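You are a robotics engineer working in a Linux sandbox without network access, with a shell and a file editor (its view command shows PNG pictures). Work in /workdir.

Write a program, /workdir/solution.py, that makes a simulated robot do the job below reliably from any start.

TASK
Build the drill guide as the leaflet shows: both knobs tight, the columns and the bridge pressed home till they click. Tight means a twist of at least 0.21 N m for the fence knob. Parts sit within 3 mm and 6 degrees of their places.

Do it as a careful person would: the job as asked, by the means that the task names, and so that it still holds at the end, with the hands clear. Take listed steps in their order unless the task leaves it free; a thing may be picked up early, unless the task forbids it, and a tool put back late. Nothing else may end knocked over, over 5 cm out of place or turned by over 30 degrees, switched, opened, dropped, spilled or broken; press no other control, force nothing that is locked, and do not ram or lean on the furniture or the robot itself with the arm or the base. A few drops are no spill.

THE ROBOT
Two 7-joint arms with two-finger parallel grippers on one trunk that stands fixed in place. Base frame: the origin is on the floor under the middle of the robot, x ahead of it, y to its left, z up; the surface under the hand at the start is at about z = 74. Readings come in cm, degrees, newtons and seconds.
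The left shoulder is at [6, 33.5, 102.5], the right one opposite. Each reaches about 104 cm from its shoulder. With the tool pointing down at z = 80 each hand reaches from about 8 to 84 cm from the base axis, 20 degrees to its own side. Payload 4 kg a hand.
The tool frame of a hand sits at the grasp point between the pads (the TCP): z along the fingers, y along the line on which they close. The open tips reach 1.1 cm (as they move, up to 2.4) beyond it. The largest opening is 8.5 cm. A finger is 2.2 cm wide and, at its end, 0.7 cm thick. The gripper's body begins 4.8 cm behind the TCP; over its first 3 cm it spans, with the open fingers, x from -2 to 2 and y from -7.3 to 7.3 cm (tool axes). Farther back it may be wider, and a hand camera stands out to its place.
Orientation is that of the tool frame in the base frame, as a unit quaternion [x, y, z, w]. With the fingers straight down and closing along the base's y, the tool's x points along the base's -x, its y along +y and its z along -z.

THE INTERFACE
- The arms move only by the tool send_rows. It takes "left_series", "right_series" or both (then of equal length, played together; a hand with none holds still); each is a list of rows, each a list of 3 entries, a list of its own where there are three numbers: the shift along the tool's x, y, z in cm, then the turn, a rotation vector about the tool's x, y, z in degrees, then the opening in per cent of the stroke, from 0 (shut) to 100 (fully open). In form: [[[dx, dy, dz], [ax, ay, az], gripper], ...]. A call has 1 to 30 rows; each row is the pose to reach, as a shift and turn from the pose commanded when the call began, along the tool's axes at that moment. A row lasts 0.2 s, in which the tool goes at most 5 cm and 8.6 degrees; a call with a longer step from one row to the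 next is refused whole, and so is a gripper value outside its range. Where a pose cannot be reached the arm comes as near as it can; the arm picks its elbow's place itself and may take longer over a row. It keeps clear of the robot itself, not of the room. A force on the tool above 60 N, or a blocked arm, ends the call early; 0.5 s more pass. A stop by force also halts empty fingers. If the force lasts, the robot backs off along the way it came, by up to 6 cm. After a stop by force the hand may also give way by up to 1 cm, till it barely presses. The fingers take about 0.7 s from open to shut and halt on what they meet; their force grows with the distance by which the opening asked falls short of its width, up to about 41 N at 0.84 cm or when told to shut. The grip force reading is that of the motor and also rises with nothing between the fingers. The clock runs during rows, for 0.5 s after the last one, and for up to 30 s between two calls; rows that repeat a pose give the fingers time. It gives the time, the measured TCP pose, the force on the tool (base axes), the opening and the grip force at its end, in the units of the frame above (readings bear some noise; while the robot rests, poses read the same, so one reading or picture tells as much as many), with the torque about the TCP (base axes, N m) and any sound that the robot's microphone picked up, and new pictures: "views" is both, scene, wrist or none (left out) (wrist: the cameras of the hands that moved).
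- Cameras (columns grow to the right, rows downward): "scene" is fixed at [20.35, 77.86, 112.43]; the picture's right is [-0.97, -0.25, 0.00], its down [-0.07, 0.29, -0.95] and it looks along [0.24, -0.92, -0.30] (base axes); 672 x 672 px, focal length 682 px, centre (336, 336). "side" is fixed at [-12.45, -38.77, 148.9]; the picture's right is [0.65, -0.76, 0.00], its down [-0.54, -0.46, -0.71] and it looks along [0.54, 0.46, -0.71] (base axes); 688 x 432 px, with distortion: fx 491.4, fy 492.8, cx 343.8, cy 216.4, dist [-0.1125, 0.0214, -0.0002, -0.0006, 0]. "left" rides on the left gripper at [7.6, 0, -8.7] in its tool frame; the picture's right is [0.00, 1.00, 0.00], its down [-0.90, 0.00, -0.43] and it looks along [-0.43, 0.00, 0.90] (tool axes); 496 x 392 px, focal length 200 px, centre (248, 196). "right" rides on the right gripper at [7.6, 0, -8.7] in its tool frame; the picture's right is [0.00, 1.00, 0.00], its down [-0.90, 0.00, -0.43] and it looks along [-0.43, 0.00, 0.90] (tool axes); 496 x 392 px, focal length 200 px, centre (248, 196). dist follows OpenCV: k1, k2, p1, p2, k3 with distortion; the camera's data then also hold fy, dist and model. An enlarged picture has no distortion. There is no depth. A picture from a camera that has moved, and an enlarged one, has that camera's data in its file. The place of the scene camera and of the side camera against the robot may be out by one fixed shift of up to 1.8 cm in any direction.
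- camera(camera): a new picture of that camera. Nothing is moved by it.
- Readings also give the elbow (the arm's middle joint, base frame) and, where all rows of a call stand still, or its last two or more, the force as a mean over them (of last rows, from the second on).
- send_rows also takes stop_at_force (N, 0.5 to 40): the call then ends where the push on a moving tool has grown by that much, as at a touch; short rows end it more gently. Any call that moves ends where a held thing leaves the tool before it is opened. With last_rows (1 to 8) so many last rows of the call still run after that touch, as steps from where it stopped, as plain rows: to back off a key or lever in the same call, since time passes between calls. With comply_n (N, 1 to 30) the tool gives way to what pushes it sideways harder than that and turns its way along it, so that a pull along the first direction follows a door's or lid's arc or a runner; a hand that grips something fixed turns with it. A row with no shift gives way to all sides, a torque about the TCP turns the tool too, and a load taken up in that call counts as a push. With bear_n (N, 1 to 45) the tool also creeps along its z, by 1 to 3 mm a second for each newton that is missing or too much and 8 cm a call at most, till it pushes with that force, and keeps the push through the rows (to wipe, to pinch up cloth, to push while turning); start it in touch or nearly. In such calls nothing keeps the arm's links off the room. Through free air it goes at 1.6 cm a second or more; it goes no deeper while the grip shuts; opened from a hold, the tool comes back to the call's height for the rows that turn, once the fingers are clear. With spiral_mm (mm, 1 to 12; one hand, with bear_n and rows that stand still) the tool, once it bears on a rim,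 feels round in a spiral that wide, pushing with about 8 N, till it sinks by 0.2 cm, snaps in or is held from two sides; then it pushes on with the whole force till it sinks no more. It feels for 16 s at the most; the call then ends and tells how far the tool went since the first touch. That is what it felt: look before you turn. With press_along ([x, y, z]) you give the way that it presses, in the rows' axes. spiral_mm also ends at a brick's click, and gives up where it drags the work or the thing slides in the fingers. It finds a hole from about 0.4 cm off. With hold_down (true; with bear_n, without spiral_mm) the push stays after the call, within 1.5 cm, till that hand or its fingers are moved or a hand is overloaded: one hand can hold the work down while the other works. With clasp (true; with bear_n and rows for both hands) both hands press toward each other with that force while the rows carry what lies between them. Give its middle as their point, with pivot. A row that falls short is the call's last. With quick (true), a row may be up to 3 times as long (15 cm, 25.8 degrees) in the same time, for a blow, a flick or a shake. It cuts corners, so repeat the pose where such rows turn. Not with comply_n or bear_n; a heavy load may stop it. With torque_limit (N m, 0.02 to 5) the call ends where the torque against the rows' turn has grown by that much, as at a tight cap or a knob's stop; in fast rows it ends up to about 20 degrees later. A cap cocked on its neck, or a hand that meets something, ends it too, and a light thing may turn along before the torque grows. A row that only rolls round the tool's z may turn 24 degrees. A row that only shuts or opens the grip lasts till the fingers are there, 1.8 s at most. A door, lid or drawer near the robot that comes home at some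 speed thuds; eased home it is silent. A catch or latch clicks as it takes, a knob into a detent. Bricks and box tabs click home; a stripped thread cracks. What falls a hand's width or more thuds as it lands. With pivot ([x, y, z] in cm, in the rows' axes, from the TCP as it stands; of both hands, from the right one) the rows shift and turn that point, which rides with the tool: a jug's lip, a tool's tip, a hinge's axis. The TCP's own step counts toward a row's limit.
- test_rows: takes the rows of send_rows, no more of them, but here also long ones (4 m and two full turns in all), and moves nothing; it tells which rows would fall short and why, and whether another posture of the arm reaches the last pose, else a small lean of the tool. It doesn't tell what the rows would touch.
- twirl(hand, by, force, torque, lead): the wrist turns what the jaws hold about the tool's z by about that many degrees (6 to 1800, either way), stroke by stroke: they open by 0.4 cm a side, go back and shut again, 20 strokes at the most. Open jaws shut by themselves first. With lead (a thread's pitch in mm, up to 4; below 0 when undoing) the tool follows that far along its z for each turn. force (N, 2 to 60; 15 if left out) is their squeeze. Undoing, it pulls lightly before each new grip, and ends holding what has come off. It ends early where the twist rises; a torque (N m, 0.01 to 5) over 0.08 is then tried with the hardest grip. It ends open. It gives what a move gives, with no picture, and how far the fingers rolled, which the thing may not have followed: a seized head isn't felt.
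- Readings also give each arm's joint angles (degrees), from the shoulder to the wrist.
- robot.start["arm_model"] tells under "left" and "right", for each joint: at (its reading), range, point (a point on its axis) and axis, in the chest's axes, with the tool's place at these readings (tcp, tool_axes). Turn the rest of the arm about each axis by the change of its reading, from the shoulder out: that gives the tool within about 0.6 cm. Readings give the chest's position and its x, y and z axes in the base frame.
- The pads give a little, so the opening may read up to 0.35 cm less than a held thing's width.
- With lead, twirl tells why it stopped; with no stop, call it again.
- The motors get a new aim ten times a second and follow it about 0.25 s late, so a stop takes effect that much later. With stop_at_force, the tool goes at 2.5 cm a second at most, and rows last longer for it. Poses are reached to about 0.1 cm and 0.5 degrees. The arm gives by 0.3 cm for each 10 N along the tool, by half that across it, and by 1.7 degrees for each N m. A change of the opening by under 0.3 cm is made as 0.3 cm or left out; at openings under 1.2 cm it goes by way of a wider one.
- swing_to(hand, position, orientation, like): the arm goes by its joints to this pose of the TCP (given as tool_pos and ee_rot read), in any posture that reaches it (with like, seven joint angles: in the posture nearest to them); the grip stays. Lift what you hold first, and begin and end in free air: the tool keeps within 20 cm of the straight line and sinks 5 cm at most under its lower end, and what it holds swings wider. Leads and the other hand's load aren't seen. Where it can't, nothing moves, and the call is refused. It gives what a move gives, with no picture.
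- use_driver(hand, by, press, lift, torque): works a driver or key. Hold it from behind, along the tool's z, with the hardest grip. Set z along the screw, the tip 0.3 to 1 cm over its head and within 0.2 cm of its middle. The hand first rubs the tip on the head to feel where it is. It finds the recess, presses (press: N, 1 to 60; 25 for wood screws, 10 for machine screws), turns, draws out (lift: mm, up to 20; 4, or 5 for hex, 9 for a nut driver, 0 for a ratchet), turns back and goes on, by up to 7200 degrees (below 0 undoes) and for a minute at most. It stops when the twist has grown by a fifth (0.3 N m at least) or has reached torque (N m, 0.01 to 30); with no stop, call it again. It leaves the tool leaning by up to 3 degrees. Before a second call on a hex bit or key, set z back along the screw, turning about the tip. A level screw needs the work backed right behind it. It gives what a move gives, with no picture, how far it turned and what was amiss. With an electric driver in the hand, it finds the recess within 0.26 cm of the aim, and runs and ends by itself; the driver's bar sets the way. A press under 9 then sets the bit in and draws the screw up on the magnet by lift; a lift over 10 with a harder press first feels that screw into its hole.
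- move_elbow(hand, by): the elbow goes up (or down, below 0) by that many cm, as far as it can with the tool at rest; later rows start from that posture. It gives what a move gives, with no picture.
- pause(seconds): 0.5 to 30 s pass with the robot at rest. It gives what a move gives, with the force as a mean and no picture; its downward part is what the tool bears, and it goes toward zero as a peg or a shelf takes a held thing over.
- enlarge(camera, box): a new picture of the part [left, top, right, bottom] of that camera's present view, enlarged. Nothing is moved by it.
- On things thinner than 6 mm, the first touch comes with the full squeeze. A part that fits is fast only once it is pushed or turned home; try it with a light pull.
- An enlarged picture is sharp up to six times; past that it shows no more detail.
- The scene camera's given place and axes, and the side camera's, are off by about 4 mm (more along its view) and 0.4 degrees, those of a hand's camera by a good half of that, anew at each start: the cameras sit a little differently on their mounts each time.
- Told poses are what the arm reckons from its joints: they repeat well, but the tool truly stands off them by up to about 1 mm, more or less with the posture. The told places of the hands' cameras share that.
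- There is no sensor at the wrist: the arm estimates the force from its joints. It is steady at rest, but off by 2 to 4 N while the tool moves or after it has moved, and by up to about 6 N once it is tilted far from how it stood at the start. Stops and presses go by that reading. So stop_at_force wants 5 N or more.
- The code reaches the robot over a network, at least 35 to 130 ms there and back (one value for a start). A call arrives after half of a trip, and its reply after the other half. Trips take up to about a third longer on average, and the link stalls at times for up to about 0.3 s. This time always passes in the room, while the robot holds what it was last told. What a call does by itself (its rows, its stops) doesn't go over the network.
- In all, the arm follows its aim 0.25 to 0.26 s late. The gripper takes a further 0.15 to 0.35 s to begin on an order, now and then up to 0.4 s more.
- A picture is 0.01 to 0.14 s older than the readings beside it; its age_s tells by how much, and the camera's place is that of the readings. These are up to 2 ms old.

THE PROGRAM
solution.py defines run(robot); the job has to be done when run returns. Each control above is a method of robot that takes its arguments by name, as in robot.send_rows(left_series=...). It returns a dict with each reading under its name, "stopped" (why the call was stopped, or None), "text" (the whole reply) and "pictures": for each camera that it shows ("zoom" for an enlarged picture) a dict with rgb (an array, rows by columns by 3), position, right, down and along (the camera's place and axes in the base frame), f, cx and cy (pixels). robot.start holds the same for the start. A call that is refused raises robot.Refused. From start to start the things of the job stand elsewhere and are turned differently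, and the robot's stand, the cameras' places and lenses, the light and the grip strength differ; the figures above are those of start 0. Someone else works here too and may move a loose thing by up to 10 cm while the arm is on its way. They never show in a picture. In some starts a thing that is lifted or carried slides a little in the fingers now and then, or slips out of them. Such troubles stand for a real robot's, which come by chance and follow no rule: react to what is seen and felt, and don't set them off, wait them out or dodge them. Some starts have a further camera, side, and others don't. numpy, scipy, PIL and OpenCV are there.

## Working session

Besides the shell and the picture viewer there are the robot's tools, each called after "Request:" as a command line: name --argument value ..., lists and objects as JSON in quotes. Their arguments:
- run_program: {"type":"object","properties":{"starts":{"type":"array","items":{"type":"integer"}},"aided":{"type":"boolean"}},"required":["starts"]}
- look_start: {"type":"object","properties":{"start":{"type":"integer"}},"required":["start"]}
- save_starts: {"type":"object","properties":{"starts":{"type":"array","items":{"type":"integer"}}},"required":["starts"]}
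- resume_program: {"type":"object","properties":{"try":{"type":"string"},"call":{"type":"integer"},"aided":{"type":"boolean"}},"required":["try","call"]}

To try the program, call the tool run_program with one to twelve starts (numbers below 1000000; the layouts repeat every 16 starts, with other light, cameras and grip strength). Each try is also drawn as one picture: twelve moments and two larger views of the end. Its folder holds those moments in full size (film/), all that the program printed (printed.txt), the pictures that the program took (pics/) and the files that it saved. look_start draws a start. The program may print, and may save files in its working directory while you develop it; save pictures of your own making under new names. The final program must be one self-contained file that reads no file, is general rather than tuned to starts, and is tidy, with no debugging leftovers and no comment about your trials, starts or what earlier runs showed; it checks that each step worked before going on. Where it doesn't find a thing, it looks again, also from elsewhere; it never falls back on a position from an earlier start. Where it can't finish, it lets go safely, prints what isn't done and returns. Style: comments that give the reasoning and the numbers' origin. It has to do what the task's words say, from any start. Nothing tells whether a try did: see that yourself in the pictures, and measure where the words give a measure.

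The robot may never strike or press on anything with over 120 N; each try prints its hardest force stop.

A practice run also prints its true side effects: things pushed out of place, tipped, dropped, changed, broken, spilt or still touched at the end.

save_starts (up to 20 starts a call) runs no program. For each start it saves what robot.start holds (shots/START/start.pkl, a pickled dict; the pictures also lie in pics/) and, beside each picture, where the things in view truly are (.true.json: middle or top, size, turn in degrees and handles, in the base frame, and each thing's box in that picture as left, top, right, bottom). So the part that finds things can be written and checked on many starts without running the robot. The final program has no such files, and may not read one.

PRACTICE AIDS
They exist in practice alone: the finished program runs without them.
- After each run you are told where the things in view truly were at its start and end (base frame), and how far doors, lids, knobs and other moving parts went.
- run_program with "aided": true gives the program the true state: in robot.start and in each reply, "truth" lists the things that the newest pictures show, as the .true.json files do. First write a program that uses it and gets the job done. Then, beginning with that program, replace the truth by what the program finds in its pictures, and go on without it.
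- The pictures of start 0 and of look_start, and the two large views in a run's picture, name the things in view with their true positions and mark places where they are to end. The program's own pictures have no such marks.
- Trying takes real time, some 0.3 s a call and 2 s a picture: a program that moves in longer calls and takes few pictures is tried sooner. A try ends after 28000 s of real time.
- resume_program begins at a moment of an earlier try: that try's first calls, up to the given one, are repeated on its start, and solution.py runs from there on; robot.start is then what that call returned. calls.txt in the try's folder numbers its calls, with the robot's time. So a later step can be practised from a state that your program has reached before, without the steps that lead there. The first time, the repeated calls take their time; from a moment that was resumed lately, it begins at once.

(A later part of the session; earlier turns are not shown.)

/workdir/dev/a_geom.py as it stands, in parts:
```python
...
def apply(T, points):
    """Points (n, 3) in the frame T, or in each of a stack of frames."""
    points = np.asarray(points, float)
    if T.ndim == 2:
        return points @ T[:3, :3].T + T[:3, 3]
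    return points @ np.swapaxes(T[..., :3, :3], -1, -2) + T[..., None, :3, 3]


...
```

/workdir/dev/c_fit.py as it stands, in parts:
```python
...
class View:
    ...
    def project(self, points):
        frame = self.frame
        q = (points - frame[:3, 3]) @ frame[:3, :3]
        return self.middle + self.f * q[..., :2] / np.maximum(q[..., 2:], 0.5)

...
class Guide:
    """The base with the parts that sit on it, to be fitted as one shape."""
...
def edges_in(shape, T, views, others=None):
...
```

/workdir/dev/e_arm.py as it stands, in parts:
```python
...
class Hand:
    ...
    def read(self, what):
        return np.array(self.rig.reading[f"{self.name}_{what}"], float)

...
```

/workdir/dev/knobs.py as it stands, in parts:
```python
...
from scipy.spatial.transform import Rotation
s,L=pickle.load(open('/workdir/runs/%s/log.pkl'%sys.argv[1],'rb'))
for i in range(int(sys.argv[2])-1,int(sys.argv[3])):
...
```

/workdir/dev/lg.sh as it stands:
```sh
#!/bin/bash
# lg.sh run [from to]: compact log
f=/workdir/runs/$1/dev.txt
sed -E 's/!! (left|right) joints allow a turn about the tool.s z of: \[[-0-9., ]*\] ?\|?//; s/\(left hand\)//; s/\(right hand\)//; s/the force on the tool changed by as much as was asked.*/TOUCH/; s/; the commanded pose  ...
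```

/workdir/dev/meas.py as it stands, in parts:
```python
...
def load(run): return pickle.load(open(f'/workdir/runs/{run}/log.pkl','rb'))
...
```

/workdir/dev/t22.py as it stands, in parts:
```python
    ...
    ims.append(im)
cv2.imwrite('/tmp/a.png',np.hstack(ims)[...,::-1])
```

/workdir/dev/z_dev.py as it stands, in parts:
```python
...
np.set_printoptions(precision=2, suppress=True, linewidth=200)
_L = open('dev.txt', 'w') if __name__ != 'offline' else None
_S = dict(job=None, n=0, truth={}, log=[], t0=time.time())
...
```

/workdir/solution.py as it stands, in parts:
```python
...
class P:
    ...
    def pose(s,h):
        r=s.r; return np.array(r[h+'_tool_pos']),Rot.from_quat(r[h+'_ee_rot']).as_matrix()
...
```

```bash
cd /workdir/runs; cut -c1-140 020_start29/printed.txt | sed -E 's/F \[[^]]*\]//; s/LF [0-9.]*//' | tail -n +6
```

```text
idle hand -174.8 Mz 0.28  w 3.64 rel 39.0 base [52.4, -3.1] -90.0 
idle hand -176.7 Mz 0.13  w 3.64 rel 39.0 base [52.4, -3.1] -90.0 
idle hand -175.0 Mz 0.18  w 3.64 rel 39.0 base [52.4, -3.1] -90.0 
idle hand -175.0 Mz 0.18  w 3.64 rel 39.0 base [52.4, -3.1] -90.0 
grip hand -175.0 Mz 0.1  w 2.88 rel 39.0 base [52.4, -3.1] -90.0 
8 hand 177.2 Mz 0.18  w 2.88 rel 31.0 base [52.4, -3.1] -90.0 
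16 hand 169.4 Mz 0.27  w 2.88 rel 24.0 base [52.4, -3.1] -90.0 
24 hand 161.5 Mz 0.31  w 2.88 rel 16.0 base [52.4, -3.1] -90.0 
32 hand 153.4 Mz 0.35  w 2.88 rel 8.0 base [52.4, -3.1] -90.0 
40 hand 145.9 Mz 0.46  w 2.88 rel 1.0 base [52.4, -3.1] -90.0 
48 hand 137.7 Mz 0.25  w 2.88 rel 1.0 base [52.4, -3.1] -90.0 
56 hand 129.4 Mz 0.17  w 2.81 rel 1.0 base [52.4, -3.1] -90.0 
64 hand 121.8 Mz 0.41  w 2.76 rel -4.0 base [52.4, -3.1] -90.0 
72 hand 114.2 Mz 0.72  w 2.76 rel -10.0 base [52.4, -3.1] -90.0 
80 hand 106.4 Mz 0.76  w 2.81 rel -16.0 base [52.3, -3.2] -91.0 
88 hand 98.8 Mz 0.92  w 2.81 rel -19.0 base [52.4, -3.5] -96.0 
96 hand 91.9 Mz 1.52  w 2.81 rel -23.0 base [52.1, -3.7] -98.0 
104 hand 85.8 Mz 2.2  w 2.81 rel -26.0 base [51.8, -3.8] -101.0 
112 hand 78.7 Mz 2.66  w 2.83 rel -27.0 base [51.8, -3.8] -106.0 
120 hand 71.8 Mz 3.01  w 2.88 rel -28.0 base [51.6, -4.1] -109.0 
128 hand 64.5 Mz 3.5  w 2.92 rel -28.0 base [51.5, -4.6] -115.0 
open hand 64.1 Mz 3.01  w 3.67 rel -28.0 base [51.6, -4.6] -115.0 
idle hand -174.8 Mz 0.1  w 3.67 rel -28.0 base [52.5, -3.9] -98.0 
grip hand -174.8 Mz 0.14  w 2.88 rel -28.0 base [52.5, -3.9] -98.0 
8 hand 178.1 Mz 0.48  w 2.88 rel -32.0 base [52.5, -3.9] -98.0 
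16 hand 169.7 Mz 0.36  w 2.88 rel -33.0 base [52.5, -3.9] -98.0 
24 hand 161.6 Mz 0.3  w 2.83 rel -34.0 base [52.5, -3.9] -98.0 
32 hand 153.8 Mz 0.43  w 2.76 rel -36.0 base [52.5, -3.9] -98.0 
40 hand 146.0 Mz 0.45  w 2.76 rel -44.0 base [52.5, -3.9] -98.0 
48 hand 138.2 Mz 0.64  w 2.76 rel -51.0 base [52.5, -3.9] -98.0 
56 hand 130.2 Mz 0.5  w 2.76 rel -58.0 base [52.5, -3.9] -98.0 
64 hand 122.1 Mz 0.44  w 2.76 rel -66.0 base [52.5, -3.9] -98.0 
72 hand 114.2 Mz 0.55  w 2.81 rel -71.0 base [52.5, -3.9] -98.0 
80 hand 106.3 Mz 0.52  w 2.88 rel -72.0 base [52.5, -3.9] -98.0 
88 hand 98.4 Mz 0.65  w 2.88 rel -73.0 base [52.5, -3.9] -98.0 
96 hand 91.6 Mz 1.32  w 2.88 rel -73.0 base [52.4, -3.9] -99.0 
104 hand 85.5 Mz 1.95  w 2.88 rel -73.0 base [52.1, -4.0] -101.0 
112 hand 78.7 Mz 2.53  w 2.83 rel -73.0 base [51.7, -4.1] -104.0 
120 hand 71.7 Mz 3.01  w 2.83 rel 287.0 base [51.7, -4.3] -110.0 
128 hand 64.9 Mz 3.26  w 2.81 rel 287.0 base [51.5, -4.6] -115.0 
open hand 63.9 Mz 2.94  w 3.67 rel 287.0 base [51.6, -4.8] -116.0 
idle hand -174.8 Mz 0.08  w 3.67 rel -73.0 base [52.4, -3.9] -99.0 
grip hand -174.8 Mz 0.2  w 2.81 rel -73.0 base [52.4, -3.9] -99.0 
8 hand 178.4 Mz 0.62  w 2.83 rel -75.0 base [52.4, -3.9] -100.0 
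16 hand 169.8 Mz 0.43  w 2.88 rel -77.0 base [52.3, -3.9] -100.0 
24 hand 162.1 Mz 0.56  w 2.88 rel -77.0 base [52.3, -3.9] -100.0 
32 hand 153.3 Mz 0.32  w 2.83 rel -78.0 base [52.3, -3.9] -100.0 
40 hand 145.9 Mz 0.52  w 2.76 rel -78.0 base [52.2, -3.9] -100.0 
48 hand 138.0 Mz 0.61  w 2.81 rel -80.0 base [52.2, -3.9] -100.0 
56 hand 130.2 Mz 0.85  w 2.88 rel 279.0 base [52.2, -3.9] -100.0 
64 hand 121.9 Mz 0.48  w 2.83 rel 278.0 base [52.2, -3.8] -100.0 
72 hand 114.1 Mz 0.55  w 2.76 rel 277.0 base [52.2, -3.7] -100.0 
80 hand 106.4 Mz 0.71  w 2.71 rel 276.0 base [52.2, -3.6] -100.0 
88 hand 98.0 Mz 0.7  w 2.33 rel 275.0 base [52.4, -2.9] -98.0 
96 hand 91.9 Mz 1.47  w 2.21 rel 276.0 base [52.3, -2.9] -99.0 
104 hand 84.5 Mz 1.95  w 0.0 rel 276.0 base [52.0, -2.7] -104.0 
112 hand 78.2 Mz 2.71  w 0.0 rel 276.0 base [52.0, -2.7] -104.0 
120 hand 71.4 Mz 3.1  w 0.0 rel 276.0 base [52.0, -2.7] -108.0 
128 hand 64.3 Mz 3.3  w 0.0 rel 276.0 base [52.0, -2.8] -112.0 
open hand 63.9 Mz 3.31  w 3.76 rel 276.0 base [51.2, -3.1] -120.0 
idle hand -174.7 Mz -0.01  w 3.67 rel 277.0 base [50.8, -3.7] -107.0 
grip hand -174.7 Mz 0.09  w 0.0 rel 277.0 base [50.2, -4.2] -108.0 
8 hand 177.1 Mz 0.03  w 0.0 rel 277.0 base [50.2, -4.2] -108.0 
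16 hand 169.1 Mz -0.02  w 0.0 rel 277.0 base [50.2, -4.2] -108.0 
24 hand 160.9 Mz 0.21  w 0.0 rel 277.0 base [50.2, -4.2] -108.0 
32 hand 153.1 Mz 0.1  w 0.0 rel 277.0 base [50.2, -4.2] -108.0 
40 hand 145.1 Mz 0.12  w 0.0 rel 277.0 base [50.2, -4.2] -108.0 
48 hand 137.2 Mz 0.18  w 0.0 rel 277.0 base [50.2, -4.2] -108.0 
56 hand 129.1 Mz 0.17  w 0.0 rel 277.0 base [50.2, -4.2] -108.0 
64 hand 121.3 Mz 0.23  w 0.0 rel 277.0 base [50.2, -4.2] -108.0 
72 hand 113.1 Mz 0.13  w 0.0 rel 277.0 base [50.2, -4.2] -108.0 
80 hand 105.2 Mz 0.2  w 0.0 rel 277.0 base [50.2, -4.2] -108.0 
88 hand 98.6 Mz 0.86  w 0.0 rel 277.0 base [50.2, -4.2] -108.0 
96 hand 91.7 Mz 1.24  w 0.0 rel 277.0 base [50.1, -4.3] -109.0 
104 hand 85.3 Mz 2.08  w 0.0 rel 277.0 base [49.8, -4.3] -112.0 
112 hand 78.6 Mz 2.32  w 0.0 rel 277.0 base [49.5, -4.3] -116.0 
120 hand 71.4 Mz 2.72  w 0.0 rel 277.0 base [49.5, -4.4] -122.0 
128 hand 64.3 Mz 3.12  w 0.0 rel 277.0 base [49.2, -4.6] -128.0 
open hand 63.9 Mz 3.03  w 3.76 rel 277.0 base [48.9, -4.7] -135.0 
```

```bash
cd /workdir/runs; /workdir/dev/lg.sh 018_start30 255 502 | grep -vE "^ [0-9]+ [0-9.]+ \. [lr] [0-9]+ \[" | sed -E 's/\[-?[0-9]+, -?[0-9]+, -?[0-9]+, -?[0-9]+, -?[0-9]+, -?[0-9]+, -?[0-9]+\]//; s/Mz [-0-9.]+ //; s/turn \[[^]]*\]//' | cut -c1-170 | awk '!/fit measure_hold/ || (++n%2)'
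```

```text
 255 528.0 fit measure_guide 1 shift [-0.2 -0.2 -0. ]  support 0.59 base [-0.04 -0.62 -0.01] -1.1
 255 528.0 scored sits 1 0.68 shift [-0.02 0.01 0.06] turn 1.4 ERR [-0.02 -0.04 0.11] tilt 1/0
 255 528.0 sits knob True 
 255 528.0 >> do column
 259 536.0 inspect column [ 8.98 18.61 8.21] tilt 0 yaw 9 score 0.50 ERR [-0.04 0.11 -0.07] tilt 0/0 from [ 9.02 18.43 8.26] 0.53 
 259 536.0 plan_for left True cost 0.0 gap 0.80 drop 0.0 lean 0 0 held [0. 0. 7.6] goal [ 1.36 -6.14 1.19] 0 
 261 540.0 scored take 1 0.57 shift [ 0.06 -0.15 0.02] turn 0.3 ERR [ 0.01 -0.04 -0.06] tilt 0/0
 261 540.0 fit take 3 shift [ 0.02 -0.04 -0.01]  support 0.45 ERR [-0.02 0.07 -0.08] tilt 0/0
 263 541.1 . l 8 {'saf': 6.0} [ 8.93 18.67 15.81] F [-0.2, -0.1, 3.8] w 3.04 0.1  
 268 551.1 fit measure_hold 2 shift [-0.02 -0.02 0. ]  support 0.77 ERR [0.05 0.04 0.07] tilt 1/0
 268 551.1 fit measure_guide 2 shift [-0.05 0.02 -0. ]  support 0.63 base [-0.08 -0.6 -0.01] -1.4
 270 552.5 . l 7 {'saf': 6.0} [ 1.25 -6.11 19.25] F [-0.8, -0.6, 1.4] w 1.36 36.8  
 271 554.5 . l 6 {'saf': 6.0} [ 1.23 -6.13 17.25] F [-0.1, -0.6, 3.3] w 1.36 37.1  stopped in row 6 : TOUCH
 272 556.6 . l 10 {'bear_n': 28} [ 1.25 -6.17 17.01] F [-5.7, 3.3, 25.2] w 1.36 36.5  heard: snap
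 278 565.8 fit measure_guide 1 shift [-0.02 -0.02 -0. ]  support 0.60 base [-0.11 -0.62 -0.01] -1.3
 278 565.8 scored sits 1 0.54 shift [0.02 0.02 0.11] turn 0.3 ERR [-0.04 -0.04 0.1 ] tilt 0/0
 278 565.8 sits column True 
 278 565.8 >> press_home column
 278 565.8 >> do column
 282 574.3 inspect column [ 9.11 24.99 8.28] tilt 0 yaw -9 score 0.50 ERR [ 0.08 -0.01 -0.01] tilt 0/0 from [ 9.06 24.94 8.28] 0.56 
 282 574.3 plan_for left True cost 0.0 gap 0.80 drop 0.0 lean 0 0 held [0. 0. 7.6] goal [1.52 4.84 1.19] 0 
 284 576.9 scored take 1 0.52 shift [-0.07 -0.02 0.02] turn 0.1 ERR [ 0.01 -0.03 0.01] tilt 0/0
 284 576.9 fit take 3 shift [0.01 0.01 0.04]  support 0.59 ERR [ 0.08 -0. 0.02] tilt 0/0
 286 578.1 . l 8 {'saf': 6.0} [ 9.11 25. 15.98] F [-0.9, -1.1, 2.6] w 3.0 0.0  
 291 587.7 fit measure_hold 2 shift [0.04 0.02 0. ]  support 0.74 ERR [-0.03 0.03 0.04] tilt 0/0
 291 587.7 fit measure_guide 2 shift [-0.03 -0.03 -0. ]  support 0.66 base [-0.14 -0.65 -0.01] -1.3
 293 589.1 . l 7 {'saf': 6.0} [ 1.53 4.81 19.29] F [-1.4, -0.4, 1.4] w 1.4 36.6  
 294 591.1 . l 6 {'saf': 6.0} [ 1.52 4.81 17.34] F [-1.2, 0.2, 2.2] w 1.4 37.0  stopped in row 6 : TOUCH
 295 593.1 . l 10 {'bear_n': 28} [ 1.54 4.84 16.61] F [-4.2, 1.2, 21.7] w 1.4 36.7  heard: snap
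 301 602.6 fit measure_guide 1 shift [ 0.04 -0. -0. ]  support 0.55 base [-0.09 -0.66 -0.02] -1.4
 301 602.6 scored sits 1 0.50 shift [0.02 0.02 0.06] turn 0.1 ERR [0.03 0.02 0.06] tilt 0/0
 301 602.6 sits column True 
 301 602.6 >> press_home column
 301 602.6 >> do spring seat
 305 611.1 inspect spring seat [9.76 1.94 0.5 ] tilt 0 yaw 3 score 0.70 ERR [-0.07 -0.07 0.01] tilt 0/0 from [9.67 2. 0.49] 0.54 
 305 611.1 plan_for left True cost 1.4 gap 0.80 drop 7.2 lean 0 0 held [0. 0. 1.97] goal [ 1.27 -6.19 3.78] 0 
 307 614.6 scored take 1 0.65 shift [0.01 0.01 0.03] turn 0.2 ERR [-0.06 -0.06 0.04] tilt 0/0
 307 614.6 fit take 3 shift [0.01 0. 0.02]  support 0.65 ERR [-0.06 -0.06 0.03] tilt 0/0
 309 615.7 . l 8 {'saf': 6.0} [9.66 1.92 2.37] F [0.3, -0.3, 3.1] w 4.39 0.1  
 314 623.3 fit measure_hold 2 shift [-0.05 -0. -0.01]  support 0.74 ERR [-0.02 -0.08 0.07] tilt 0/0
 314 623.3 fit measure_guide 2 shift [ 0.02 0.04 -0. ]  support 0.67 base [-0.07 -0.62 -0.02] -1.6
 316 624.7 . l 7 {'saf': 6.0} [ 1.26 -6.18 19.67] F [-2.1, -1.6, 1.4] w 2.64 36.5  
 317 626.7 . l 16 {'saf': 6.0} [ 1.25 -6.18 13.34] F [-1.2, -1.6, 2.2] w 2.64 37.0  
 321 634.7 fit measure_guide 1 shift [ 0. 0. -0.]  support 0.67 base [-0.07 -0.62 -0.02] -1.5
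 321 634.7 scored sits 1 0.62 shift [0. 0.01 0.05] turn 1.0 ERR [-0.04 -0.05 0.04] tilt 1/0
 321 634.7 sits spring seat True 
 321 634.7 >> do spring seat
 325 641.8 inspect spring seat [-11.54 9.75 0.49] tilt 0 yaw -2 score 0.77 ERR [-0.06 -0.06 0. ] tilt 0/0 from [-11.61 9.8 0.49] 0.62 
 325 641.8 plan_for left True cost 1.8 gap 0.80 drop 7.1 lean 5 5 held [-0. 0. 2.13] goal [1.58 4.84 3.78] 0 (22s)
 327 667.6 scored take 1 0.70 shift [-0.01 0.03 0.02] turn 0.4 ERR [-0.08 -0.03 0.02] tilt 0/0
 327 667.6 fit take 3 shift [-0. 0. 0.02]  support 0.68 ERR [-0.06 -0.05 0.02] tilt 0/0
 329 668.7 . l 8 {'saf': 6.0} [-11.4 9.59 2.58] F [-1.2, -0.3, 3.2] w 4.37 0.1  
 334 678.8 fit measure_hold 2 shift [-0.02 -0.05 0. ]  support 0.75 ERR [ 0.03 -0.05 -0.04] tilt 0/0
 334 678.8 fit measure_guide 2 shift [-0.07 -0.03 -0. ]  support 0.60 base [-0.14 -0.65 -0.02] -1.7
 336 680.2 . l 7 {'saf': 6.0} [ 1.23 4.82 19.79] F [0.6, -0.8, 2.1] w 2.76 36.1  
 337 682.2 . l 17 {'saf': 6.0} [ 1.25 4.83 13.42] F [-1.5, -0.1, 4.4] w 2.76 36.7  
 341 690.8 fit measure_guide 1 shift [ 0.05 -0.01 -0. ]  support 0.65 base [-0.09 -0.66 -0.02] -1.1
 341 690.8 scored sits 1 0.64 shift [-0.04 0.01 0.1 ] turn 1.8 ERR [-0.06 -0.09 0.09] tilt 2/0
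 341 690.8 sits spring seat True 
 341 690.8 >> do spring
 345 698.7 inspect spring [ 3.39 22.36 2.95] tilt 0 yaw 8 score 0.54 ERR [ 0.07 -0.04 -0.04] tilt 0/0 from [ 3.28 22.36 2.96] 0.53 
 345 698.7 plan_for left True cost 1.5 gap 0.80 drop 3.2 lean 0 0 held [0. 0. 2.48] goal [ 1.31 -6.19 4.78] 0 
 347 705.3 scored take 1 0.53 shift [0.05 0.01 0.01] turn 0.7 ERR [ 0.12 -0.03 -0.04] tilt 1/0
 347 705.3 fit take 3 shift [ 0.02 -0. 0.01]  support 0.59 ERR [ 0.08 -0.04 -0.04] tilt 0/0
 349 706.4 . l 8 {'saf': 6.0} [ 3.31 22.33 5.43] F [-1.2, -2.0, 3.3] w 3.55 0.1  
 355 718.2 fit measure_hold 2 shift [ 0.05 -0.01 -0. ]  support 0.61 ERR [ 0. -0.02 -0.03] tilt 0/0
 355 718.2 fit measure_guide 2 shift [ 0.03 0.05 -0. ]  support 0.67 base [-0.05 -0.61 -0.02] -1.5
 357 719.6 . l 7 {'saf': 6.0} [ 1.29 -6.16 22.74] F [-1.0, -1.8, 2.2] w 1.99 36.9  
 358 721.6 . l 24 {'saf': 6.0} [ 1.31 -6.14 13.44] F [-1.0, -2.1, 4.0] w 1.99 36.9  
 362 731.4 fit measure_guide 1 shift [ 0. -0. 0.]  support 0.60 base [-0.05 -0.62 -0.02] -1.5
 362 731.4 scored sits 1 0.60 shift [ 0.05 -0.02 -0.27] turn 1.6 ERR [ 0.03 0.02 -0.27] tilt 2/0
 362 731.4 sits spring True 
 362 731.4 >> do spring
 366 740.8 inspect spring [-0.65 23.89 2.93] tilt 0 yaw 7 score 0.54 ERR [-0.08 -0.02 -0.06] tilt 0/0 from [-0.69 23.87 2.89] 0.57 
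 366 740.8 plan_for left True cost 1.5 gap 0.80 drop 3.2 lean 0 0 held [0. 0. 2.48] goal [1.59 4.84 4.78] 0 
 368 747.0 scored take 1 0.49 shift [-0.04 -0.04 0. ] turn 0.3 ERR [-0.12 -0.06 -0.06] tilt 0/0
 368 747.0 fit take 3 shift [-0. -0.01 -0. ]  support 0.58 ERR [-0.08 -0.03 -0.06] tilt 0/0
 370 748.1 . l 8 {'saf': 6.0} [-0.77 23.89 5.38] F [-0.8, -1.3, 2.4] w 3.64 0.1  
 374 755.9 . l 0 {'hand': 'left', 'by': 25} [ 1.53 4.76 24.56] F [-2.1, 0.8, 0.6] w 1.99 36.4  !! left hand out of reach, approached as far as the arm can: row 1
 377 759.2 fit measure_hold 2 shift [-0. -0. -0.01]  support 0.61 ERR [-0.01 0.03 -0.04] tilt 0/0
 377 759.2 fit measure_guide 2 shift [-0.06 -0. -0. ]  support 0.60 base [-0.11 -0.62 -0.02] -1.4
 379 760.8 . l 7 {'saf': 6.0} [ 1.51 4.68 22.77] F [0.0, -1.4, 3.5] w 1.99 36.8  
 380 762.8 . l 24 {'saf': 6.0} [ 1.47 4.77 13.45] F [-0.5, -0.9, 2.6] w 1.99 36.7  
 384 773.4 fit measure_guide 1 shift [ 0.06 -0.01 0. ]  support 0.58 base [-0.05 -0.63 -0.02] -1.2
 384 773.4 scored sits 1 0.61 shift [-0.06 0.03 0.15] turn 0.4 ERR [ 0.08 -0.04 0.15] tilt 0/0
 384 773.4 sits spring True 
 384 773.4 >> do carriage
 389 786.3 inspect carriage [ 8.96 -18.3 6.81] tilt 0 yaw -107 score 0.49 ERR [-0.03 0.03 -0.09] tilt 0/0 from [ 8.9 -18.27 6.84] 0.55 (5s)
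 389 786.3 plan_for right True cost 1.8 gap 0.35 drop 0.0 lean 0 0 held [ 0.34 -0.11 1.8 ] goal [ 1.44 -0.66 5.58] 0 
 391 794.0 scored take 1 0.55 shift [ 0.03 -0.05 -0.01] turn 0.3 ERR [-0.01 -0.02 -0.1 ] tilt 0/0
 391 794.0 fit take 3 shift [ 0.01 -0.02 -0.01]  support 0.44 ERR [-0.03 0.01 -0.1 ] tilt 0/0
 393 795.2 . r 8 {'saf': 6.0} [ 8.73 -18.58 8.51] F [1.3, -0.4, -1.3] w 4.92 0.0  
 398 804.8 fit measure_hold 2 shift [0.09 0.01 0.01]  support 0.54 ERR [-0.05 0.07 -0.04] tilt 0/0
 398 804.8 fit measure_guide 2 shift [-0.03 0.09 0. ]  support 0.57 base [-0.08 -0.54 -0.02] -1.3
 400 806.5 . r 7 {'saf': 6.0} [ 1.43 -0.46 20.85] F [-0.5, 0.7, -1.5] w 4.2 36.5  
 401 808.6 . r 17 {'saf': 6.0} [ 1.41 -0.5 15.74] F [-0.5, 2.2, -4.1] w 4.2 36.9  stopped in row 15 : TOUCH
 404 813.3 fit measure_hold 2 shift [-0.05 0.04 -0.03]  support 0.53 ERR [ 0.05 0.15 -0.12] tilt 2/2
 404 813.3 fit measure_guide 2 shift [ 0.06 -0.01 0. ]  support 0.57 base [-0.02 -0.54 -0.02] -1.3
 406 815.0 . r 7 {'saf': 6.0} [ 1.43 -0.61 20.78] F [-0.3, -0.1, -5.8] w 4.2 36.2  
 407 817.0 . r 17 {'saf': 6.0} [ 1.49 -0.62 14.29] F [-1.2, 0.0, -2.6] w 4.2 36.2  stopped in row 17 : TOUCH
 411 825.3 fit measure_guide 1 shift [-0.02 0. 0. ]  support 0.52 base [-0.04 -0.54 -0.02] -1.4
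 411 825.3 scored sits 1 0.49 shift [ 0. -0.01 -0.02] turn 0.6 ERR [-0.01 0.12 -0.13] tilt 0/0
 411 825.3 sits carriage True 
 411 825.3 >> do stop ring
 417 837.4 inspect stop ring [-17.96 25.85 0.59] tilt 0 yaw -18 score 0.73 ERR [-0.08 -0.05 0.01] tilt 0/0 from [-18.04 25.87 0.53] 0.76 
 417 837.4 plan_for left True cost 2.0 gap 0.80 drop 0.0 lean 15 15 held [0. 0. 2.14] goal [ 1.33 -6.07 13.78] 0 
 419 840.7 scored take 1 0.68 shift [-0.03 0.01 0.01] turn 0.6 ERR [-0.11 -0.04 0.01] tilt 1/0
 419 840.7 fit take 3 shift [0. 0. 0.02]  support 0.66 ERR [-0.08 -0.05 0.03] tilt 0/0
 421 841.8 . l 8 {'saf': 6.0} [-17.51 25.7 2.71] F [-0.9, -0.3, 2.9] w 4.12 0.0  
 426 850.6 fit measure_hold 2 shift [0.05 0.03 0.01]  support 0.70 ERR [ 0.03 0.05 -0.01] tilt 0/0
 426 850.6 fit measure_guide 2 shift [ 0.01 -0.13 -0. ]  support 0.54 base [-0.03 -0.67 -0.02] -1.3
 428 852.3 . l 7 {'saf': 6.0} [ 1.27 -6.61 20.26] F [-1.3, 0.9, 8.2] w 2.52 36.9  
 429 854.3 . l 9 {'saf': 6.0} [ 1.27 -6.58 20.21] F [-1.3, -0.7, 2.9] w 2.52 37.0  stopped in row 2 : TOUCH
 432 856.4 fit measure_hold 2 shift [-0.05 -0.03 -0. ]  support 0.72 ERR [-0.01 0.04 0.01] tilt 0/1
 432 856.4 fit measure_guide 2 shift [ 0. 0. -0.]  support 0.55 base [-0.02 -0.67 -0.02] -1.1
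 434 857.9 . l 7 {'saf': 6.0} [ 1.27 -6.66 20.27] F [-0.5, -1.2, 6.4] w 2.52 36.6  
 435 859.9 . l 9 {'saf': 6.0} [ 1.23 -6.63 20.17] F [-1.1, -0.8, 1.9] w 2.52 37.0  stopped in row 3 : TOUCH
 438 862.0 fit measure_hold 2 shift [-0.03 -0.01 -0.02]  support 0.66 ERR [0.06 0.06 0.01] tilt 3/5
 438 862.0 fit measure_guide 2 shift [ 0. -0. -0.]  support 0.56 base [-0.02 -0.67 -0.02] -1.2
 440 863.7 . l 7 {'saf': 6.0} [ 1.25 -6.59 20.27] F [-0.8, -0.3, 3.1] w 2.48 36.8  stopped in row 7 : TOUCH
 443 867.0 fit measure_hold 2 shift [-0.01 0. -0.01]  support 0.70 ERR [ 0.01 0.09 -0.02] tilt 1/2
 443 867.0 fit measure_guide 2 shift [-0.01 0.01 -0. ]  support 0.57 base [-0.03 -0.66 -0.02] -1.2
 445 868.6 . l 7 {'saf': 6.0} [ 1.3 -6.44 19.99] F [-1.8, -0.8, 2.6] w 2.48 36.7  
 446 870.6 . l 9 {'saf': 6.0} [ 1.31 -6.44 16.48] F [0.4, -1.2, 3.9] w 2.48 36.8  
 450 876.8 fit measure_guide 1 shift [-0. -0.01 -0. ]  support 0.61 base [-0.04 -0.67 -0.02] -1.4
 450 876.8 scored sits 1 0.68 shift [ 0. -0.11 0.28] turn 1.0 ERR [ 0. -0.11 0.27] tilt 1/0
 456 888.5 fit measure_guide 3 shift [-0. -0. -0.]  support 0.56 base [-0.04 -0.67 -0.03] -1.3
 456 888.5 scored sits 3 0.62 shift [ 0.01 -0.06 -0.03] turn 0.9 ERR [ 0.02 -0.06 -0.05] tilt 1/0
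 456 888.5 sits stop ring True 
 456 888.5 >> do depth stop
 460 897.0 inspect depth stop [-18.52 -16.46 5.21] tilt 0 yaw -4 score 0.52 ERR [-0.05 -0.06 -0.06] tilt 0/0 from [-18.63 -16.34 5.27] 0.43 
 460 897.0 plan_for left True cost 0.1 gap 0.80 drop 0.3 lean 0 0 held [0. 0. 1.46] goal [-1.28 1.87 9.27] 0 
 462 900.6 scored take 1 0.50 shift [-0.07 0.01 -0. ] turn 0.4 ERR [-0.12 -0.07 -0.06] tilt 0/0
 462 900.6 fit take 3 shift [-0.02 0.01 -0. ]  support 0.46 ERR [-0.07 -0.05 -0.06] tilt 0/0
 464 901.7 . l 8 {'saf': 6.0} [-18.45 -16.48 6.63] F [-1.4, -2.3, 2.9] w 3.4 0.0  
 469 912.9 fit measure_hold 2 shift [-0.06 -0.04 -0. ]  support 0.64 ERR [ 0.16 0.03 -0.14] tilt 0/0
 469 912.9 fit measure_guide 2 shift [-0.01 -0.01 0. ]  support 0.51 base [-0.05 -0.68 -0.03] -1.4
 471 914.6 . l 7 {'saf': 6.0} [-1.4 1.84 19.87] F [1.4, -1.7, 0.8] w 1.8 36.6  
 472 916.6 . l 10 {'saf': 6.0} [-1.37 1.84 16.16] F [-2.1, -0.3, 3.6] w 1.8 36.3  
 476 923.2 fit measure_guide 1 shift [-0.01 -0. 0. ]  support 0.53 base [-0.06 -0.68 -0.03] -1.4
 476 923.2 scored sits 1 0.61 shift [ 0.02 -0.05 -0.18] turn 0.5 ERR [ 0.11 0.01 -0.19] tilt 0/0
 476 923.2 sits depth stop True 
 476 923.2 >> do bridge
 481 936.1 inspect bridge [ -3.29 -20.07 0.78] tilt 0 yaw -0 score 0.50 ERR [ 0. 0.05 -0.05] tilt 0/0 from [ -3.35 -19.97 0.83] 0.59 
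 481 936.1 plan_for right True cost 0.3 gap 0.80 drop 0.0 lean 0 0 held [-0.02 -1.54 1.76] goal [ 1.44 -0.71 16.77] 0 
 484 942.2 scored take 1 0.49 shift [0.04 0.07 0.02] turn 0.7 ERR [ 0.04 0.11 -0.02] tilt 1/0
 484 942.2 fit take 3 shift [0.01 0.01 0. ]  support 0.44 ERR [ 0.01 0.06 -0.04] tilt 0/0
 486 943.4 . r 8 {'saf': 6.0} [ -1.76 -19.97 2.56] F [1.3, -1.8, 0.0] w 3.44 0.0  
 491 951.0 fit measure_hold 2 shift [ 0.04 0.01 -0.01]  support 0.65 ERR [-0.01 0.02 -0.06] tilt 0/0
 491 951.0 fit measure_guide 2 shift [ 0.05 0.09 -0. ]  support 0.45 base [-0.01 -0.59 -0.03] -1.1
 493 952.8 . r 7 {'saf': 6.0} [ 4.92 -0.65 19.97] F [-1.1, -0.8, 3.2] w 1.84 36.5  
 494 954.8 . r 2 {'saf': 6.0} [ 4.88 -0.65 19.44] F [-0.3, -3.1, 0.1] w 1.84 37.2  
 495 955.8 . r 10 {'bear_n': 28} [ 4.89 -0.71 19.29] F [-7.3, -10.0, 27.2] w 1.84 36.8  heard: snap
 501 965.0 fit measure_guide 1 shift [-0.04 0.06 -0. ]  support 0.47 base [-0.05 -0.53 -0.03] -1.1
 501 965.0 scored sits 1 0.56 shift [ 0.03 -0.02 -0.1 ] turn 0.6 ERR [ 0.03 0.08 -0.02] tilt 1/0
 501 965.0 sits bridge True 
 501 965.0 >> press_home bridge
 501 965.0 >> recover
 502 969.3 END real 1309 cpu 134
```

```bash
cd /workdir/dev; cat dv.py; cat > replay.py <<'EOF'
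"""replay(run, upto): runs the current dev code on a logged try; stops at call `upto` and gives the frames."""
import pickle, sys, numpy as np
class Stop(BaseException): pass
def replay(run, upto, src=None, quiet=True):
    start, log = pickle.load(open('/workdir/runs/%s/log.pkl' % run, 'rb'))
    G = {'__name__': 'offline'}
    exec(compile(open(src or '/workdir/runs/%s/solution.py' % run).read(), 'sol', 'exec'), G)
    if quiet: G['_say'] = lambda *a: None
    class R:
        class Refused(Exception): pass
        n = 0
        def __getattr__(s, name):
            def f(**k):
                if s.n >= upto: 
                    e = Stop(); fr = sys._getframe(); e.frames = {}
                    while fr: e.frames.setdefault(fr.f_code.co_name, dict(fr.f_locals)); fr = fr.f_back
                    raise e
                nm, kk, r = log[s.n]; s.n += 1
                assert nm == name, (s.n, nm, name)
                if isinstance(r, str): raise s.Refused(r)
                return r
            return f
    r = R(); r.start = start
    try: G['run'](r)
    except Stop as e: return G, e.frames, log
EOF
cat > t23.py <<'EOF'
from replay import *
import cv2
G,F,log=replay('018_start30',426)
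globals().update({k:v for k,v in G.items() if not k.startswith('__')})
f=F['insert']; job=f['self']; hand=f['hand']
ims=[]
for v in f['views']:
    im=cv2.resize(v.rgb,None,fx=2,fy=2,interpolation=cv2.INTER_CUBIC)
    for shape,T,col,oth in ((Guide(job.bench.built),job.bench.base,(0,255,0),[(RING.shape,hand.pose()@hand.held.T)]),(RING.shape,hand.pose()@hand.held.T,(255,255,0),())):
        for e in edges_in(shape,T,[v],oth):
            for p in v.project(apply(T,e.points)): cv2.circle(im,(int(2*p[0]+1),int(2*p[1]+1)),1,col,-1)
    ims.append(im)
cv2.imwrite('/tmp/a.png',np.hstack(ims)[...,::-1])
EOF
export OMP_NUM_THREADS=1; time python t23.py
```

```text
import pickle,sys,json,glob,time,os
for _f in ('a_geom','b_parts','c_fit','d_find','e_arm','f_plan','g_job'):
    if os.path.exists(f'/workdir/dev/{_f}.py'): exec(compile(open(f'/workdir/dev/{_f}.py').read(),f'/workdir/dev/{_f}.py','exec'))
from meas import load,save,plane
np.set_printoptions(precision=2,suppress=True,linewidth=170)
def draw(view,items,scale=1,gamma=.75):
    im=cv2.resize((255*(view.rgb/255.)**gamma).astype(np.uint8),None,fx=scale,fy=scale,interpolation=cv2.INTER_CUBIC)
    for shape,T,*col in items:
        p=Edges(shape,T,view).points
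        for q in (view.project(apply(T,p))+.5)*scale-.5: cv2.circle(im,(int(q[0]*8),int(q[1]*8)),6,col[0] if col else (255,0,255),-1,cv2.LINE_AA,3)
    return im
def crop(view,items,centre,size,out=300):
    s=out/(size*view.scale(centre)); c=view.project(centre)
    M=np.array([[s,0,out/2-s*c[0]],[0,s,out/2-s*c[1]]])
    im=cv2.warpAffine((255*(view.rgb/255.)**.75).astype(np.uint8),M,(out,out),flags=cv2.INTER_CUBIC)
    for shape,T,*col in items:
        p=Edges(shape,T,view).points
        for q in view.project(apply(T,p))*s+M[:,2]: cv2.circle(im,(int(q[0]*8),int(q[1]*8)),6,col[0] if col else (255,0,255),-1,cv2.LINE_AA,3)
    return im
def pic_of(v): return dict(position=v.eye,right=v.frame[:3,0],down=v.frame[:3,1],along=v.frame[:3,2],f=v.f,cx=v.middle[0]+.5,cy=v.middle[1]+.5,rgb=v.rgb)
SURV={int(f.split('start')[1].split('/')[0]):f for f in glob.glob('/workdir/runs/01[345]_start*/log.pkl')}
NAMES={'drill bush':BUSH,'edge fence':FENCE,'spring seat':SEAT,'return spring':SPRING,'guide carriage':CARRIAGE,'depth stop':STOP,'stop ring':RING,'fence knob':KNOB,'guide column':COLUMN,'top bridge':BRIDGE}
def survey(n,cal=True):
    d=pickle.load(open(SURV[n],'rb')); lens={h:Lens() for h in('left','right')}
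    V={}
    for l in d['log']: V.setdefault(l['tag'],[]).append(View(l['pic'],lens[l['hand']]))
    B=min((np.array(t['centre']) for t in d['truth'] if t['name']=='guide column'),key=lambda c:c[1])-[9,18.5,0]; B[2]=75.2
    T=pose(B); f=f'/workdir/dev/cache/cal{n}.pkl'
    if cal:
        if not os.path.exists(f):
            T,s=calibrate(V['base']+V['close'],pose(B+[.3,-.3,0],rot_z(1.)),.003); pickle.dump((T,s,{h:lens[h].mount for h in lens}),open(f,'wb'))
        T,s,M=pickle.load(open(f,'rb'))
        for h in M: lens[h].mount=M[h]
        d['support']=s
    g=np.array([(x,y,0) for x in np.arange(-19,13,1.) for y in np.arange(-28,29,1.)])+B
    for l in lens.values():
        l.gains=(BOARD_RGB/np.median(np.vstack([sample(v.rgb,v.project(g)[v.inside(v.project(g))][None])[0] for v in V['survey'] if v.lens is l]),0)).astype(np.float32)
    d['B']=B; d['lens']=lens
    return d,V,T
def truth_err(kind,T,truth):
    best=None
    for t in truth:
        if NAMES.get(t['name']) is kind:
            pts=kind.shape.skin()[0]; c=apply(T,(pts.min(0)+pts.max(0))/2)
            e=c-np.array(t['centre'])
            if best is None or norm(e)<norm(best[0]): best=(e,t)
    if best is None: return False,'no truth'
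    e,t=best; a,b=tilt_of(T),t['tilt']
    if kind.reversible: a,b=min(a,180-a),min(b,180-b)
    ok=norm(e)<.6 and abs(a-b)<15 and (kind.round or abs(wrap(yaw_of(T)-t['yaw']-90))<10 or b>40)
    return ok,('OK ' if ok else '-- ')+'%s tilt %3.0f/%3d'%(e,a,b)+('' if kind.round else ' yaw %4.0f/%4.0f'%(yaw_of(T),wrap(t['yaw']+90)))
def bench_of(n):
    d,V,T=survey(n); views=V['survey']+V['start']
    b=Bench(74.); b.base=T; b.find_board(views); b.find_clutter(views)
    return d,V,b
real	2m2.761s
user	2m2.182s
sys	0m0.378s
```

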